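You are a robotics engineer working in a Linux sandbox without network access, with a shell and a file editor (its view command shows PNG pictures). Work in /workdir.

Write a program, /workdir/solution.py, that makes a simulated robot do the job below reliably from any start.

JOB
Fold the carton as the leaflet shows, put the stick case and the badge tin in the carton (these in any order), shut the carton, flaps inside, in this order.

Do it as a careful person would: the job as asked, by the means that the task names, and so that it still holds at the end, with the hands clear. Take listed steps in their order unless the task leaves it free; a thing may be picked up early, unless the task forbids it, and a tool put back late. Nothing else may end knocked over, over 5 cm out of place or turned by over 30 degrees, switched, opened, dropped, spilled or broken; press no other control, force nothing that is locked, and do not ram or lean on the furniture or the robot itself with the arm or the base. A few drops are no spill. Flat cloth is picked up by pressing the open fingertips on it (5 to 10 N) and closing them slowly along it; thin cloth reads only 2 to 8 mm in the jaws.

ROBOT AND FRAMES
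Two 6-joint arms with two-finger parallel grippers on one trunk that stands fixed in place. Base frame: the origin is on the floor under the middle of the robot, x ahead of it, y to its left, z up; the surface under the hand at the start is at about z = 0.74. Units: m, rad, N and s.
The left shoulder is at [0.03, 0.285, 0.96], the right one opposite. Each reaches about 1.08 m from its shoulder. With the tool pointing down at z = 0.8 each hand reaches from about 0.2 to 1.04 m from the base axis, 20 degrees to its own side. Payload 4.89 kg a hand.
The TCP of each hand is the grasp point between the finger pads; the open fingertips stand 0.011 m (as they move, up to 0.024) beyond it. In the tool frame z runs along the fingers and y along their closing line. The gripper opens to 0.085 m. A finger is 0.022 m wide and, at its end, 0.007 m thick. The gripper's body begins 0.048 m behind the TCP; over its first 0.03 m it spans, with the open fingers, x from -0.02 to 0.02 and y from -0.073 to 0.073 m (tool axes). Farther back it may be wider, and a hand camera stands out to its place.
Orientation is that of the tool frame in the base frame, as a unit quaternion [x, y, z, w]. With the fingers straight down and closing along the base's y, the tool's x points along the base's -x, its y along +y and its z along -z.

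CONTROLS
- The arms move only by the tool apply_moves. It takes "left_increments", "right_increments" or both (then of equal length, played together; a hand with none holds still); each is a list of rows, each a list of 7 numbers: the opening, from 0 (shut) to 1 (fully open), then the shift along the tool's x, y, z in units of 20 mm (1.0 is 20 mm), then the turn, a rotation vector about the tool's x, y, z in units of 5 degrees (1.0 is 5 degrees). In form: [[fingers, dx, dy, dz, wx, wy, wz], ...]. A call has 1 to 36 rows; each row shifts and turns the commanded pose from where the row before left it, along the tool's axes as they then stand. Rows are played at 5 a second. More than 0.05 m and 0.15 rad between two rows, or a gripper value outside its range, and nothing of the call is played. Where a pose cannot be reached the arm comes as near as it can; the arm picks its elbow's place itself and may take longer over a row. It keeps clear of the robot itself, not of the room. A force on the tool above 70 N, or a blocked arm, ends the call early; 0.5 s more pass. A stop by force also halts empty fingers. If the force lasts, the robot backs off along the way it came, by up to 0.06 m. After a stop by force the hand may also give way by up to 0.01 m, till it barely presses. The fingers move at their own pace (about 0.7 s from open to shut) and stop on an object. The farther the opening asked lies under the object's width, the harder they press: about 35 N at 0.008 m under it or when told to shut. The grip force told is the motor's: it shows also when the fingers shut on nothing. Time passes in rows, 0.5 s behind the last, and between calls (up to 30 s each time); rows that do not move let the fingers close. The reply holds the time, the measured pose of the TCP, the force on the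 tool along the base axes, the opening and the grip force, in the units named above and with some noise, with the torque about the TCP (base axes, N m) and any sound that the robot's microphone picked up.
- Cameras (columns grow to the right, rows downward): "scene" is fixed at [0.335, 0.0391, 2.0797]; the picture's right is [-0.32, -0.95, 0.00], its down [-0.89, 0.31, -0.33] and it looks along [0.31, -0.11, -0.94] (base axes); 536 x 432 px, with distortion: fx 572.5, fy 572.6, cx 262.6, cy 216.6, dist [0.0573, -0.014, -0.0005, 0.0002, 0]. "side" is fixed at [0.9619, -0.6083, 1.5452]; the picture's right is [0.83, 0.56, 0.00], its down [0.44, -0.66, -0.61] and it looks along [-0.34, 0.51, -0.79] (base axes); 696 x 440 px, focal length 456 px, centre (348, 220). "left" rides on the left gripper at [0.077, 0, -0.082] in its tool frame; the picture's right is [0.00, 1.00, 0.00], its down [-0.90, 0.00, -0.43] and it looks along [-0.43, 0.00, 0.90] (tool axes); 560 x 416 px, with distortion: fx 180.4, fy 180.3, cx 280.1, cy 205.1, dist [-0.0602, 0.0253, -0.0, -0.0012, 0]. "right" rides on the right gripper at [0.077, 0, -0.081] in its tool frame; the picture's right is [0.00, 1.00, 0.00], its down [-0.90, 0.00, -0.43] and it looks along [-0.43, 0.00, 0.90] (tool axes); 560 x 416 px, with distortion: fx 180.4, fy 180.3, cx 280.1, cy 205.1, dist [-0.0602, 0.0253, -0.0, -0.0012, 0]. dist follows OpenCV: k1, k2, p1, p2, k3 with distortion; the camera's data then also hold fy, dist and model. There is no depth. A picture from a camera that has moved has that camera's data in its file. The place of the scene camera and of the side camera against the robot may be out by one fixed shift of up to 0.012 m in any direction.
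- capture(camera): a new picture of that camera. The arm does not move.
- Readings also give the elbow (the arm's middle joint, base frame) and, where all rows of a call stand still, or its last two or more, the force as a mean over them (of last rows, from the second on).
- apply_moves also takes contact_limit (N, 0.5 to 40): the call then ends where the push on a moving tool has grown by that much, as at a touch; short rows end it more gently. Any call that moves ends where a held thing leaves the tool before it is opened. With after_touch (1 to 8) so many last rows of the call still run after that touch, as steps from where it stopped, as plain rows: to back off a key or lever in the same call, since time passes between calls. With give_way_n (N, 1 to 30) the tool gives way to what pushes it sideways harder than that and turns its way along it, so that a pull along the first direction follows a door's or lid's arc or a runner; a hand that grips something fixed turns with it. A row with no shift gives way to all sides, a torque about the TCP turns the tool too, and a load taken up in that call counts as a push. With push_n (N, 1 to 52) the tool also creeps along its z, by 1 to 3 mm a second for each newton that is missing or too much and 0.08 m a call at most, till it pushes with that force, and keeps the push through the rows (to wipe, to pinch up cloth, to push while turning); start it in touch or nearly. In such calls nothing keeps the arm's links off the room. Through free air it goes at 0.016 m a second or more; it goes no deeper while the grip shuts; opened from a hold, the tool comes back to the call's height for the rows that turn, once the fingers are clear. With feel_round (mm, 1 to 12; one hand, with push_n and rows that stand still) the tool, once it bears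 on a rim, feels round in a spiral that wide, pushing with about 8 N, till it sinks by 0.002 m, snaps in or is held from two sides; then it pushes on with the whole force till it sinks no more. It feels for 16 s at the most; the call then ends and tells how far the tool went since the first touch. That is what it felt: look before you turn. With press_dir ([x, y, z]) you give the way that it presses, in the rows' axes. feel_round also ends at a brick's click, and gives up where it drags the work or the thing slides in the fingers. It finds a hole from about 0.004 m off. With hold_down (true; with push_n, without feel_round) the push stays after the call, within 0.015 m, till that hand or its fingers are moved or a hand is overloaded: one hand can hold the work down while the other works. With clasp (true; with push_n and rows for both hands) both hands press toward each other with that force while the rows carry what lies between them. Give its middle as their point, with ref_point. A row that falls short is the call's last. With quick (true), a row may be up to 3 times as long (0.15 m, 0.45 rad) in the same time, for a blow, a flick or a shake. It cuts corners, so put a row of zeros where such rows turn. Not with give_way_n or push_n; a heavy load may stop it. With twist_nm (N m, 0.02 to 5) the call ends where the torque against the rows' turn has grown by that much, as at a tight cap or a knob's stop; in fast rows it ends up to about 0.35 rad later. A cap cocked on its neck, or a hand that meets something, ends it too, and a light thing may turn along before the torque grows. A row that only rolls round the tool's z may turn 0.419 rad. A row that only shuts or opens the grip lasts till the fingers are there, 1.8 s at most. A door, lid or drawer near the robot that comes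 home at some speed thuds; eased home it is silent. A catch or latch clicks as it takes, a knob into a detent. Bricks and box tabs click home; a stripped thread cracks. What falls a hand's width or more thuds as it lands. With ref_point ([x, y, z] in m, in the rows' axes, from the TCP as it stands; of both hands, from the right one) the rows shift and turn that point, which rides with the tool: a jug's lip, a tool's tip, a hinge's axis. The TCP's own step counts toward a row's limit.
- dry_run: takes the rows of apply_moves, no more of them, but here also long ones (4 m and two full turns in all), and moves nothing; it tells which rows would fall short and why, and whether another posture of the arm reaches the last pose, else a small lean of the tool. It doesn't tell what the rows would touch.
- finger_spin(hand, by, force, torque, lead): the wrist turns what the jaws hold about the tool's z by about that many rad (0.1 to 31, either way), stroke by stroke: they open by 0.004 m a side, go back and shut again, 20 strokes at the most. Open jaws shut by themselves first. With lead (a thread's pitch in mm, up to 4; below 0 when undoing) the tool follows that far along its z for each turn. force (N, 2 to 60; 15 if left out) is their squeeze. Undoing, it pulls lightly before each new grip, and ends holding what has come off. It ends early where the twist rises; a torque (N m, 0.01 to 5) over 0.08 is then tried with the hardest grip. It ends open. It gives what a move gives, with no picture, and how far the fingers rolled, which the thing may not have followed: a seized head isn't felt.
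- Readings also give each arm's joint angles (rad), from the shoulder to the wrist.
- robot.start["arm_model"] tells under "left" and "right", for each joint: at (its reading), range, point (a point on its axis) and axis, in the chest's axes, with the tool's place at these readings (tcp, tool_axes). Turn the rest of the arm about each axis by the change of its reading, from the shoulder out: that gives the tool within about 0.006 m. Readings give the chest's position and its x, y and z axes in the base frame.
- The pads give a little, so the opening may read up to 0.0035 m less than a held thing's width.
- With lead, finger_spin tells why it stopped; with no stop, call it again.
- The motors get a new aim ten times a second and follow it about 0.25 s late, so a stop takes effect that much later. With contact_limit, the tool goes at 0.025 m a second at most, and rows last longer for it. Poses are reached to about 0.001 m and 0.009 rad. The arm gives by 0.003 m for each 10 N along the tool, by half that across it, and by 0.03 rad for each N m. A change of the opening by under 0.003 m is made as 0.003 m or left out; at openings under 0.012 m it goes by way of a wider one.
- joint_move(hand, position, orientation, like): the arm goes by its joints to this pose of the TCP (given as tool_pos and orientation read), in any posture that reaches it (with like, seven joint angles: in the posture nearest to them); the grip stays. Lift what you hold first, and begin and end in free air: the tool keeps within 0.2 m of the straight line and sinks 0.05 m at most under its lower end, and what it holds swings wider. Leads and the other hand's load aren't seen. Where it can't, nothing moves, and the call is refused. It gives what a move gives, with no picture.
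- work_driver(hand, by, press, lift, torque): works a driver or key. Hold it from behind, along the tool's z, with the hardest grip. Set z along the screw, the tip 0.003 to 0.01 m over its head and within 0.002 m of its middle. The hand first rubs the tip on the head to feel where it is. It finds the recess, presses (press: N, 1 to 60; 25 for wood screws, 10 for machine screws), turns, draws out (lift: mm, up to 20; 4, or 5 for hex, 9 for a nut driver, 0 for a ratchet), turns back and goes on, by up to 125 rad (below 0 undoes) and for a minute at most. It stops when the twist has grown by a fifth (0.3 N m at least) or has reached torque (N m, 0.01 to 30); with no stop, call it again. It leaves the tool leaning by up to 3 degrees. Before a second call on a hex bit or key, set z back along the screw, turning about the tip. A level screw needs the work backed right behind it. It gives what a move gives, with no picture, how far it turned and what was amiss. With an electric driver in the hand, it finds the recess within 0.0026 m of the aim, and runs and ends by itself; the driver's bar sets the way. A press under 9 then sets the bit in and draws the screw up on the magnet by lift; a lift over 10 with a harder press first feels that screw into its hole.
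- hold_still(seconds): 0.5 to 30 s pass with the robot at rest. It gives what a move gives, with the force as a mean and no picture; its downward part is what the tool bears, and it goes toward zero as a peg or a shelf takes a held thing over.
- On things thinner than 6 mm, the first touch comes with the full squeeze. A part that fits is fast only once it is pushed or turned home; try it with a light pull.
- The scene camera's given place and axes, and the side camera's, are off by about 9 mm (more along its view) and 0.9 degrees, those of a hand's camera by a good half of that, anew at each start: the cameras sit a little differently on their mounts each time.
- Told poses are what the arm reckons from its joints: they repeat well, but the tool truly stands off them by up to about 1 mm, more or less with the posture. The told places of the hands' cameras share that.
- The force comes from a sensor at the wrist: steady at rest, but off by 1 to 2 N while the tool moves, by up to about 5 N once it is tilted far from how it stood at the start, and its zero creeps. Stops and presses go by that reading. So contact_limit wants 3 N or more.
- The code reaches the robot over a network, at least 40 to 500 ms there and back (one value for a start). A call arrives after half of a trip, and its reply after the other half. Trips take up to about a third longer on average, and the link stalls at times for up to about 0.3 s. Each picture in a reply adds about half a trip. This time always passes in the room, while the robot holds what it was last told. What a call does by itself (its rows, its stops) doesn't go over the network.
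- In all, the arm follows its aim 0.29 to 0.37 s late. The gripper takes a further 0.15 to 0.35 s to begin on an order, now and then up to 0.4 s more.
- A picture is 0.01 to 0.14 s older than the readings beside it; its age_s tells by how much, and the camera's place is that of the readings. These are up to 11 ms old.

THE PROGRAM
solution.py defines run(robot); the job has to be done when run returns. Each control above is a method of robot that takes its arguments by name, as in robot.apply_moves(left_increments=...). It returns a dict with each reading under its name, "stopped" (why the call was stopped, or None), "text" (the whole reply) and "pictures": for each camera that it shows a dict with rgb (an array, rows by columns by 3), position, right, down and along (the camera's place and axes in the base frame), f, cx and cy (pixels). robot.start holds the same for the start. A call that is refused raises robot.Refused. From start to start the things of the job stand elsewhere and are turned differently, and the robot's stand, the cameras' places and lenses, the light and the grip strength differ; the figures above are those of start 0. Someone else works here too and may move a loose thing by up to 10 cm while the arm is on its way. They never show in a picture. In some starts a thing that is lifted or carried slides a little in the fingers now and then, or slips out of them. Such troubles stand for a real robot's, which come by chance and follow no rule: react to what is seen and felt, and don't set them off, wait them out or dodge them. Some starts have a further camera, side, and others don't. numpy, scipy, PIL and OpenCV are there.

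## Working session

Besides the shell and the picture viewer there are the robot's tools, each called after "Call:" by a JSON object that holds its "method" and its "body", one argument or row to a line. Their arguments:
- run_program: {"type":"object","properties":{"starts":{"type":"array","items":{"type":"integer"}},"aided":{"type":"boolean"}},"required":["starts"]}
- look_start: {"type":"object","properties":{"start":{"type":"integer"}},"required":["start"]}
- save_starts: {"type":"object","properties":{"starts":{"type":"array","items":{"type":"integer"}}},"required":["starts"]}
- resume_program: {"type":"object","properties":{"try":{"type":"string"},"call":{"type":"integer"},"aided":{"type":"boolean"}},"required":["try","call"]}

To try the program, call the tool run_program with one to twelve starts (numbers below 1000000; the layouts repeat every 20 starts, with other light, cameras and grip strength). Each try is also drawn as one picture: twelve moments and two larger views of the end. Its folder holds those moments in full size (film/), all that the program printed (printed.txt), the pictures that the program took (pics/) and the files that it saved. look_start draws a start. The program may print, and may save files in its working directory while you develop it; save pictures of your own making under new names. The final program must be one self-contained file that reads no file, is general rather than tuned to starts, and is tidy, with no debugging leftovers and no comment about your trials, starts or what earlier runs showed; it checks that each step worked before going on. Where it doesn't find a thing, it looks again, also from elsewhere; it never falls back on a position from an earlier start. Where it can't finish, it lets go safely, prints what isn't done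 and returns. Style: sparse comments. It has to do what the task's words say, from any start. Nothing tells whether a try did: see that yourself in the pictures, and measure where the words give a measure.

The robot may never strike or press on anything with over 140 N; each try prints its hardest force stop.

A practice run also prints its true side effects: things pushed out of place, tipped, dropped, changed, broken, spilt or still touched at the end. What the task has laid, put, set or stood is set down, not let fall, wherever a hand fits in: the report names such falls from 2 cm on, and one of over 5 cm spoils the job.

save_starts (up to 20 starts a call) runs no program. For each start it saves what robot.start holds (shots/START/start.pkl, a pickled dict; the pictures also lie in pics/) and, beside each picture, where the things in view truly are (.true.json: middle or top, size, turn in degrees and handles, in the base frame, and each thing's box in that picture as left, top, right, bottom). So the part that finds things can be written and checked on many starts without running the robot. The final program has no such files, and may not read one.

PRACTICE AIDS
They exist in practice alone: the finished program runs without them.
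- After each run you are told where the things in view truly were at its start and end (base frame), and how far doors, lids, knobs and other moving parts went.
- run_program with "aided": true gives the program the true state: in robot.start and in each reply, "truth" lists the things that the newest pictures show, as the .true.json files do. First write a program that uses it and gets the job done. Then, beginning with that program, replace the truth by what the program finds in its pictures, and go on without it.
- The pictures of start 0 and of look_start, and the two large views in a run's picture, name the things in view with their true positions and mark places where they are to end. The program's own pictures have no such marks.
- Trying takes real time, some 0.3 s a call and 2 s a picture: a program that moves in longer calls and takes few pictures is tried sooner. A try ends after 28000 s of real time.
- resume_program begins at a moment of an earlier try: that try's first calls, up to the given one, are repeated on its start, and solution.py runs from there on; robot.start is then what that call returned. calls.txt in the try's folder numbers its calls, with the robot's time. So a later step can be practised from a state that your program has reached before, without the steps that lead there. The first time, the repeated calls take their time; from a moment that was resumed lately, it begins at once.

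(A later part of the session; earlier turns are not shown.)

```bash
cd /workdir && ls && wc -l dev/*.py && cat mk && cat dev/motion.py
```

```text
__pycache__
dev
dev_ctx4
geo.py
mk
pics
runs
shots
solution.py
start0
summ.py
   133 dev/aid.py
    17 dev/e1.py
    24 dev/e2.py
    25 dev/e3.py
    27 dev/e4.py
    27 dev/e5.py
    26 dev/e6.py
    36 dev/e7.py
    36 dev/e8.py
    14 dev/e9.py
    31 dev/fake.py
    33 dev/fake2.py
   437 dev/job.py
    23 dev/kin.py
    62 dev/lib0.py
   235 dev/motion.py
     1 dev/none.py
    45 dev/off.py
    18 dev/rim.py
     8 dev/show.py
   251 dev/steps.py
   221 dev/steps_040.py
    19 dev/t1.py
    19 dev/t2.py
    15 dev/t3.py
    21 dev/vis.py
   327 dev/vision.py
    13 dev/x1.py
     8 dev/x2.py
    10 dev/x3.py
    14 dev/x4.py
    15 dev/x5.py
     8 dev/x6.py
    20 dev/x7.py
    16 dev/x8.py
     2 dev/y1.py
    23 dev/y2.py
     5 dev/y3.py
    31 dev/y4.py
    25 dev/y5.py
    15 dev/y6.py
  2336 total
#!/bin/sh
cd /workdir; cat dev/motion.py dev/vision.py dev/steps.py dev/job.py dev/aid.py dev/$1 > solution.py; python3 -m py_compile solution.py
import itertools
import re
import sys  #D
from collections import namedtuple

import cv2
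import numpy as np
from scipy.optimize import least_squares
from scipy.spatial.transform import Rotation

UP = np.array([0.0, 0.0, 1.0])


class Failed(Exception):
    """A step cannot be done."""


class Blocked(Exception):
    """A hand has met something that it did not expect."""


def unit(v):
    v = np.asarray(v, float)
    return v / np.linalg.norm(v)


def turn(axis, degrees):
    return Rotation.from_rotvec(unit(axis) * np.radians(degrees)).as_matrix()


def sin(degrees):
    return np.sin(np.radians(degrees))


def cos(degrees):
    return np.cos(np.radians(degrees))


def aim(camera, lean=(0, 0)):
    """Fingers down, the camera toward `camera`, the hand's body leaning by the vector `lean` (degrees)."""
    x = unit([camera[0], camera[1], 0])
    R = np.column_stack([x, np.cross(-UP, x), -UP])
    angle = np.hypot(*lean)
    return turn([-lean[1], lean[0], 0], angle) @ R if angle else R


def tip_reach(gap):
    """How far the fingertips stand beyond the TCP at this gap (mm)."""
    return np.sqrt(55.0 ** 2 - (gap / 2 - 6.5) ** 2) - 30.7


def corners(gap):
    """The fingertips' corners in the tool frame, from the middle between the tips (mm)."""
    return np.array([[x, s * (gap / 2 + y), 0] for x in (-11, 11) for s in (-1, 1) for y in (0, 7)])


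def corner(R, gap, toward):
    """The place on the fingertips' ends that lies farthest along `toward`."""
    c = corners(gap)
    reach = c @ R.T @ unit(toward)
    return c[reach > reach.max() - 0.05].mean(0)


def angle_between(R, Q):
    return np.degrees(Rotation.from_matrix(R.T @ Q).magnitude())


def strides(a, b):
    """How many rows it takes from one pose to another."""
    return int(max(np.linalg.norm(b[0] - a[0]) / 48, angle_between(a[1], b[1]) / 8.3)) + 1


def between(a, b, share):
    w = Rotation.from_matrix(a[1].T @ b[1]).as_rotvec()
    return a[0] + (b[0] - a[0]) * share, a[1] @ Rotation.from_rotvec(w * share).as_matrix(), a[2] + (b[2] - a[2]) * share


class Frame:
    """A frame on the table in mm: u away from the robot, v toward the lid; mirrored if the lid is at the right."""

    def __init__(self, origin, yaw, mirror=1):
        self.origin, self.yaw, self.mirror = np.array(origin, float), yaw, mirror
        self.axes = turn(UP, yaw) @ np.diag([1.0, mirror, 1.0])

    def moved(self, x, y, yaw=0):
        return Frame(self.origin + (x, y, 0), self.yaw + yaw, self.mirror)

    def world(self, points):
        return self.origin + np.asarray(points, float) @ self.axes.T

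    def local(self, points):
        return (np.asarray(points, float) - self.origin) @ self.axes

    def world_turn(self, R):
        return self.axes @ R @ np.diag([1.0, self.mirror, 1.0])

    def local_turn(self, R):
        return self.axes.T @ R @ np.diag([1.0, self.mirror, 1.0])


BASE = Frame((0, 0, 0), 0)


class Hand:
    """One hand's commanded and measured state (mm, base frame)."""

    def __init__(self, name, reply):
        self.name, self.side = name, 1 if name == "left" else -1
        self.read(reply)
        self.p, self.R, self.gap = self.at, self.axes, min(self.width, 85.0)

    def read(self, reply):
        self.at = np.array(reply[self.name + "_tool_pos"], float) * 1000
        self.axes = Rotation.from_quat(reply[self.name + "_orientation"]).as_matrix()
        self.force = np.array(reply[self.name + "_ft_force"], float)
        self.width = reply[self.name + "_grip_width"] * 1000

    def stretch(self, point):
        """How far out from the shoulder a point lies; fingers that point down reach 880."""
        return np.hypot(point[0] - 30, point[1] - 285 * self.side)


class Path:
    """Rows of commanded poses for one hand, given by where a place on its fingertips goes in a frame."""

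    def __init__(self, hand, frame):
        self.hand, self.frame = hand, frame
        self.restart()

    def restart(self):
        self.rows = []
        self.p, self.R, self.gap = self.frame.local(self.hand.p), self.frame.local_turn(self.hand.R), self.hand.gap

    def point(self, ref=(0, 0, 0)):
        return self.p + self.R @ (np.array(ref, float) + (0, 0, tip_reach(self.gap)))

    def to(self, point=None, R=None, gap=None, ref=(0, 0, 0), speed=150, spin=35, rows=1):
        if R is not None and R[:, 0] @ self.R[:, 0] < -0.6 and self.R[0, 0] > -0.99:
            self.to(R=aim((-1, 0)))  # the wrist cannot turn the other way round
        start, R0, gap0 = self.point(ref), self.R, self.gap
        point = start if point is None else np.array(point, float)
        R = R0 if R is None else R
        gap = gap0 if gap is None else gap
        w = Rotation.from_matrix(R0.T @ R).as_rotvec()
        n = int(np.ceil(max(rows, np.linalg.norm(point - start) / speed * 5, np.degrees(np.linalg.norm(w)) / spin * 5)))
        for k in np.arange(1, n + 1) / n:
            self.R = R0 @ Rotation.from_rotvec(w * k).as_matrix()
            self.gap = gap0 + (gap - gap0) * k
            self.p = start + (point - start) * k - self.R @ (np.array(ref, float) + (0, 0, tip_reach(self.gap)))
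            self.rows.append((self.frame.world(self.p), self.frame.world_turn(self.R), self.gap))
        return self

    def by(self, shift, **how):
        return self.to(self.point() + shift, **how)

    def height(self, z, **how):
        return self.by((0, 0, z - self.point()[2]), **how)

    def above(self, z, **how):
        return self.height(max(self.point()[2], z), **how)

    def grip(self, gap):
        """Open or shut the fingers while the hand stands still."""
        self.gap = gap
        return self.wait(1.2)

    def wait(self, seconds):
        return self.to(rows=round(seconds * 5))


class Rig:
    def __init__(self, robot):
        self.robot = robot
        self.hands = {name: Hand(name, robot.start) for name in ("left", "right")}
        self.heard = set()

    def read(self, reply):
        self.reply = reply
        self.heard.update(re.findall(r"\w+", reply.get("heard") or ""))
        for hand in self.hands.values():
            hand.read(reply)

    def hold(self, seconds):
        self.read(self.robot.hold_still(seconds=seconds))

    @staticmethod
    def increments(hand, rows):
        p, R, out = hand.p, hand.R, []
        for q, Q, gap in rows:
            w = np.degrees(Rotation.from_matrix(R.T @ Q).as_rotvec())
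            out.append([float(v) for v in (np.clip(gap / 85, 0, 1), *(R.T @ (q - p) / 20), *(w / 5))])
            p, R = q, Q
        return out

    def play(self, *paths, carrying=False, **options):
        """Run the paths together; they are empty afterwards and go on from where the hands are."""
        paths = [getattr(path, "path", path) for path in paths]
        stopped = self.send(paths, carrying, options)
        for path in paths:
            path.restart()
        return stopped

    def send(self, paths, carrying, options):
        n = max(len(path.rows) for path in paths)
        todo = {path.hand: path.rows + path.rows[-1:] * (n - len(path.rows)) for path in paths if path.rows}
        while n:
            steps = max(strides((hand.p, hand.R), rows[0]) for hand, rows in todo.items())
            for hand, rows in todo.items():
                rows[:1] = [between((hand.p, hand.R, rows[0][2]), rows[0], (k + 1) / steps) for k in range(steps)]
            n += steps - 1
            self.read(self.robot.apply_moves(**{h.name + "_increments": self.increments(h, r[:36]) for h, r in todo.items()}, **options))
            stopped = self.reply["stopped"]
            row = re.search(r"row (\d+)", stopped or "row 36")
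            row = min(int(row.group(1)) if row else 1, n)
            for hand in self.hands.values():
                if stopped:
                    todo.setdefault(hand, [(hand.p, hand.R, hand.gap)] * n)
                    hand.p, hand.R, hand.gap = hand.at, hand.axes, todo[hand][row - 1][2]
                elif hand in todo:
                    hand.p, hand.R, hand.gap = todo[hand][row - 1]
            # A stop also comes when fingers that only pressed on the card leave it.
            if stopped and (carrying or "held thing" not in stopped):
                if not options: print("STOP", stopped[:70])  #D
                if not carrying and not options:
                    raise Blocked(stopped)
                return stopped
            row -= bool(stopped)
            n -= row
            todo = {hand: rows[row:] for hand, rows in todo.items()}
        for hand in todo:
            if np.linalg.norm(hand.at - hand.p) > 2.2 + 0.7 * np.linalg.norm(hand.force):
                print("SHORT", hand.name, "at", hand.p.round(), hand.at - hand.p, hand.force, sys._getframe(2).f_code.co_name)  #D
                hand.p, hand.R = hand.at, hand.axes
                return "short"
        return None
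```

```bash
cd /workdir && cat dev/steps.py
```

```text
class Pair:
    """Two open fingers side by side at a panel's edge; each is placed by its distance from the edge and its height."""

    def __init__(self, path, edge, out, camera, gap, first, lean=0):
        self.path, self.hand, self.gap, self.half = path, path.hand, gap, gap / 2 + 3.5
        self.edge, self.out, self.along = (np.array([*v, 0.0]) for v in (edge, out, first))
        self.level = aim(camera, np.multiply(out, lean))
        self.sign = np.sign(self.level[:, 1] @ self.along)
        self.ref = np.array([-11 * np.sign(self.level[:, 0] @ self.out), 0, 0])

    def to(self, out1, z1, out2=None, z2=None, **how):
        if out2 is None:
            out2, z2 = out1, z1
        line = self.out * (out1 - out2) + UP * (z1 - z2)
        y = self.sign * unit(line + self.along * np.sqrt(4 * self.half ** 2 - line @ line))
        x = unit(self.level[:, 0] - y * (y @ self.level[:, 0]))
        middle = self.edge + self.out * (out1 + out2) / 2 + UP * (z1 + z2) / 2
        self.path.to(middle, np.column_stack([x, y, np.cross(x, y)]), self.gap, self.ref, **how)
        return self

    def tip(self, finger):
        """Measured distance and height of the first finger (1), the second (-1) or their middle (0)."""
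        place = self.ref + (0, finger * self.sign * self.half, tip_reach(self.gap))
        offset = self.path.frame.local(self.hand.at + self.hand.axes @ place) - self.edge
        return np.array([offset @ self.out, offset[2]])


class Folder:
    def __init__(self, robot):
        self.rig = Rig(robot)
        self.rig.read(robot.start)
        self.play = self.rig.play

    def choose_hands(self):
        names = ("right", "left")[::self.frame.mirror]
        self.front_hand, self.lid_hand = (self.rig.hands[n] for n in names)

    def path(self, hand):
        return Path(hand, self.frame)

    def outward(self, hand):
        return 1 if hand is self.lid_hand else -1

    def other(self, hand):
        return self.front_hand if hand is self.lid_hand else self.lid_hand

    def pin(self, hand, u, v, lean, force=45, camera=1, brace=0):
        """Press the card down with the fingertips, the hand leaning to its own side."""
        s = self.outward(hand)
        R = aim((0, s * camera), (0, s * lean))
        low = corner(R, 36, -UP)
        path = self.path(hand).above(110).to((u, v + s * 10, 110), R, 36, low)
        self.play(path.to((u, v, 70), ref=low).wait(0.2))
        if self.play(path.to((u, v, 8), ref=low), contact_limit=10) not in (None, "short"):
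            return False
        self.play(path.to((u, v, 5), ref=low).wait(0.4))
        idle = hand.force
        self.play(path.to((u - force / 14, v, CARD - force / 2.3), ref=low, speed=25))
        self.play(path.by(((hand.force - idle) @ self.frame.axes + (brace, 0, 0)) * (1, 1, 0) / 2.8))
        return True

    def unpin(self, hand, above=110):
        self.play(self.path(hand).by((0, 0, 25), speed=50).height(above))

    def pry(self, hand, edge, out, camera, gap, first, lift=6, push=3, above=90):
        """Get a finger beside a flat panel's edge and below it: the other finger raises it by friction first."""
        pair = Pair(self.path(hand), edge, out, camera, gap, first)
        pair.path.above(above)
        self.play(pair.to(9, above).to(9, 6).to(9, -2.5, speed=20))
        pair.edge[2] = pair.tip(0)[1]
        self.play(pair.to(9, -0.5, 16, 0, speed=25).path.wait(0.4))
        idle = hand.force
        pair.edge += pair.out * 2
        for _ in range(5):
            self.play(pair.to(-push, -0.5, 7 - push, 0, speed=20).path.wait(0.2))
            pressed = (hand.force - idle) @ self.frame.axes @ pair.out
            feel(self, hand, 'pry %.1f' % pressed)  #D
            if pressed > 8.5:
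                break
            pair.edge -= pair.out * min((10.5 - pressed) / 2.8, 3)
        self.play(pair.to(-push, lift, 4, 0, speed=20))
        feel(self, hand, 'lift')  #D
        self.play(pair.to(-push, lift, -push, 0, speed=15).to(4, lift, -push, 0, speed=15).to(4, 8, -push - 1, 8, speed=15))
        feel(self, hand, 'lift2')  #D
        return pair

    def raise_panel(self, hand, now, hinge, out, length, camera, gap, first):
        """Stand a panel upright that is at `now` degrees."""
        edge = np.add(hinge, np.multiply(out, length))
        if now < 15:
            pair = self.pry(hand, edge, out, camera, gap, first)
        else:
            pair = Pair(self.path(hand).above(110), edge, out, camera, gap, first)
            pair.to(8, 110).to(8, max(length * sin(now) - 16, 1), speed=60)
        for a, behind in ((30, 5), (40, 0), (50, 0)):
            x = length * (cos(a) - 1) - 3.5
            if a > now:
                pair.to(x + behind, length * sin(a) - 6, x, length * sin(a) - 6, speed=30)
        for a in (65, 78, 90):
            pair.to(length * (cos(a) - 1), length - 12, speed=40)
        return pair

    def fold(self, hand, now, hinge, out, length, camera, gap, first, angle, seconds):
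        """Bend a panel over to `angle` and keep it there a while; card springs back by almost half."""
        pair, r = self.raise_panel(hand, now, hinge, out, length, camera, gap, first), length - 12
        for a in [*range(102, angle, 12), angle]:
            pair.to(r * cos(a) + 1.5 * sin(a) - length, 1.5 + r * sin(a) - 1.5 * cos(a), speed=35)
        self.play(pair)
        feel(self, hand, 'fold')  #D
        self.rig.hold(seconds)
        for a in [*range(angle - 15, 90, -15)]:
            pair.to(r * cos(a) - length + 2, 3 + r * sin(a), speed=50)
        self.play(pair.to(22 - length, r, speed=50).path.height(90))

    def sweep_ear(self, hand, side, end, angle=140, seconds=6, radius=38):
        """Swing an ear of a standing side inward; the finger leans away so that it pushes low."""
        path = self.path(hand)
        path.above(90)

        def to(a, z, **how):
            along = np.array([-side * sin(a), end * cos(a), 0])
            normal = np.array([side * cos(a), end * sin(a), 0])
            R = aim((-1, 0), normal[:2] * (6 if side > 0 else 12, 12))
            clear = 1.5 + (corners(0) @ R.T @ normal).max()
            path.to(np.array([side * 83, end * 73.2, z]) + along * radius + normal * clear, R, 0, **how)

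        to(-35, 90)
        to(-35, 12, speed=100)
        for a in [*range(-15, angle, 15), angle]:
            to(a, np.interp(a, (0, 90), (12, 20)), speed=50)
        self.play(path)
        feel(self, hand, 'ear')  #D
        self.rig.hold(seconds)
        for a in range(angle - 20, 55, -20):
            to(a, 20, speed=80)
        self.play(path.height(90))

    def raise_front(self, now):
        pair = self.raise_panel(self.front_hand, now, (0, -76.5), (0, -1), 99.5, (0, -1), 30, (1, 0))
        self.play(pair.to(-112, 86, speed=30))
        feel(self, self.front_hand, 'front')  #D
        self.rig.hold(3)
        self.play(pair.to(-40, 75, speed=60).path.height(95))

    def roll_front(self, hooked, u=-45):
        """Roll the inner wall over the ears and keep it pinched against the front wall."""
        hand = self.front_hand
        path = self.path(hand)

        def tip(v, z, lean=20, gap=50, back=7, **how):
            path.to((u, v, z), aim((-1, 0), (0, -lean)), gap, (0, gap / 2 + back, 0), **how)

        if hooked:
            tip(-90, 160, 45, 85, 0)
            tip(-70, 88, 45, 85, 0, speed=80)
            tip(-19, 88, 45, 85, 0, speed=40)
        else:
            tip(-180, 95)
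            tip(-180, 45)
            for a in (35, 50, 65, 80):
                tip(-78 - 95 * cos(a), 95 * sin(a), speed=60)
            for a in (-80, -60, -40, -20):
                tip(-75 + 39 * cos(a) + 1.5 * sin(a), 55 - 39 * sin(a) + 1.5 * cos(a), speed=35)
        self.play(path)
        # The finger slides toward the crease, which lifts the tabs clear of the floor.
        for a in (0, 15, 30, 45, 60, 70, 80, 90):
            r, lean = np.interp(a, (0, 30, 90), (30, 32, 24)), np.interp(a, (0, 60), (20, 0))
            v = -71 + r * cos(a) + 1.5 * sin(a)
            tip(v, 53.5 - r * sin(a) + 1.5 * cos(a), lean, (v + 78) / cos(lean), 0, speed=10)
        self.play(path.to(gap=6).wait(1))
        feel(self, hand, 'rolled')  #D
        self.play(path.to(R=aim((-1, 0), (-20, 0)), ref=(0, 0, -12), spin=15))
        print('    pinch w %.1f grip %.0f' % (hand.width, self.rig.reply[hand.name + '_gripper_force']), hand.force)  #D
        self.play(path.by(hand.force @ self.frame.axes * (1, 1, 0) / 2.8))
        return hand.width < 13

    def press_tabs(self):
        """Press on the pinched double wall until its tabs click into their slots."""
        hand, holder = self.lid_hand, self.front_hand
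        press = self.path(hand).to((45, -70, 90), aim((0, 1), (9, 6)), 0).height(58, speed=60)
        self.play(press.height(40, speed=20))
        while "click" not in self.rig.heard and hand.force[2] < 57 and press.point()[2] > 18:
            self.play(press.by((0, 0, -3), speed=20))
        print('    press', hand.force, self.rig.heard)  #D
        self.play(self.path(holder).grip(40))
        self.play(press.height(58, speed=40))
        self.play(press.height(110), self.path(holder).wait(0.6).height(100))

    def raise_back(self, seconds=10):
        """Take the lid by its near wing and stand the back wall up."""
        hand = self.lid_hand
        path = self.path(hand)

        def grip(wall, lid, gap=0, back=0, **how):
            R = aim((0, -1), (0, 50 - lid))
            crease = np.array([-77.5, 76.5 + 48.1 * cos(wall), 1.5 + 48.1 * sin(wall)])
            path.to(crease + turn((1, 0, 0), lid) @ (0, 50, 18) - R[:, 2] * back, R, gap, **how)

        path.above(90)
        grip(0, 0, 36, 100)
        grip(0, 0, 36, speed=80)
        self.play(path.to(gap=0).wait(1))
        feel(self, hand, 'wing')  #D
        for a in range(6, 91, 6):
            grip(a, min(a, 78), speed=40, spin=25)
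        self.play(path)
        feel(self, hand, 'lifted')  #D
        self.rig.hold(seconds)
        for a in range(84, 53, -6):
            grip(a, min(a, 78), speed=40, spin=25)
        path.to(gap=36).wait(1)
        grip(54, 54, 36, 100)
        self.play(path)

    def hold_tray(self, force=15):
        """Seat the double wall once more, then hold the tray down by it."""
        path = self.path(self.front_hand).above(100).to((0, -72, 100), aim((0, -1)), 85).height(58, speed=80)
        self.play(path.height(39, speed=20).wait(1).height(60, speed=30))
        self.play(path.to((0, -82, 60), aim((0, -1), (0, -20))).height(49.5 - force / 2.3, speed=20))
        feel(self, self.front_hand, 'hold')  #D

    def push_back(self, gap=45):
        path = self.path(self.lid_hand)
        low = (0, gap / 2, 0)
        path.above(200).to((0, 300, 200), aim((-1, 0), (0, 30)), gap)
        R = aim((-1, 0), (0, 62))
        path.to((0, 290, 50), R, ref=low).to((0, 230, 22), ref=low, speed=80).to((0, 160, 28), ref=low, speed=50)
        self.play(path)
        for v in (130, 115, 103, 90, 78):
            self.play(path.to((0, v, 28), ref=low, speed=25))
            feel(self, self.lid_hand, v)  #D

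    def span(self, lid, wall=76.5, gap=85, z=38, **how):
        """One finger on the back wall, the other on the lid, which stands `lid` degrees open."""
        path = self.path(self.lid_hand)
        lean = lid + np.degrees(np.arcsin((1.5 - 1.5 * sin(lid) + (49.6 - z) * cos(lid)) / gap))
        start, first = path.gap, np.degrees(np.arccos(-path.R[2, 2]))
        begin = path.point((0, start / 2, 0))
        n = int(max(abs(gap - start) / 4, abs(lean - first) / 2)) + 1
        for k in np.arange(1, n + 1) / n:
            g = start + (gap - start) * k
            path.to(begin + ((0, wall, z) - begin) * k, aim((-1, 0), (0, first + (lean - first) * k)), g, (0, g / 2, 0))
        self.play(path)
        feel(self, self.lid_hand, lid)  #D

    def nudge(self, v, z, gap=50, speed=25):
        R = aim((0, -1), (0, -20))
        self.play(self.path(self.front_hand).to((0, v, z), R, gap, corner(R, gap, (0, 1, 0)), speed=speed))
        feel(self, self.front_hand, v)  #D
```

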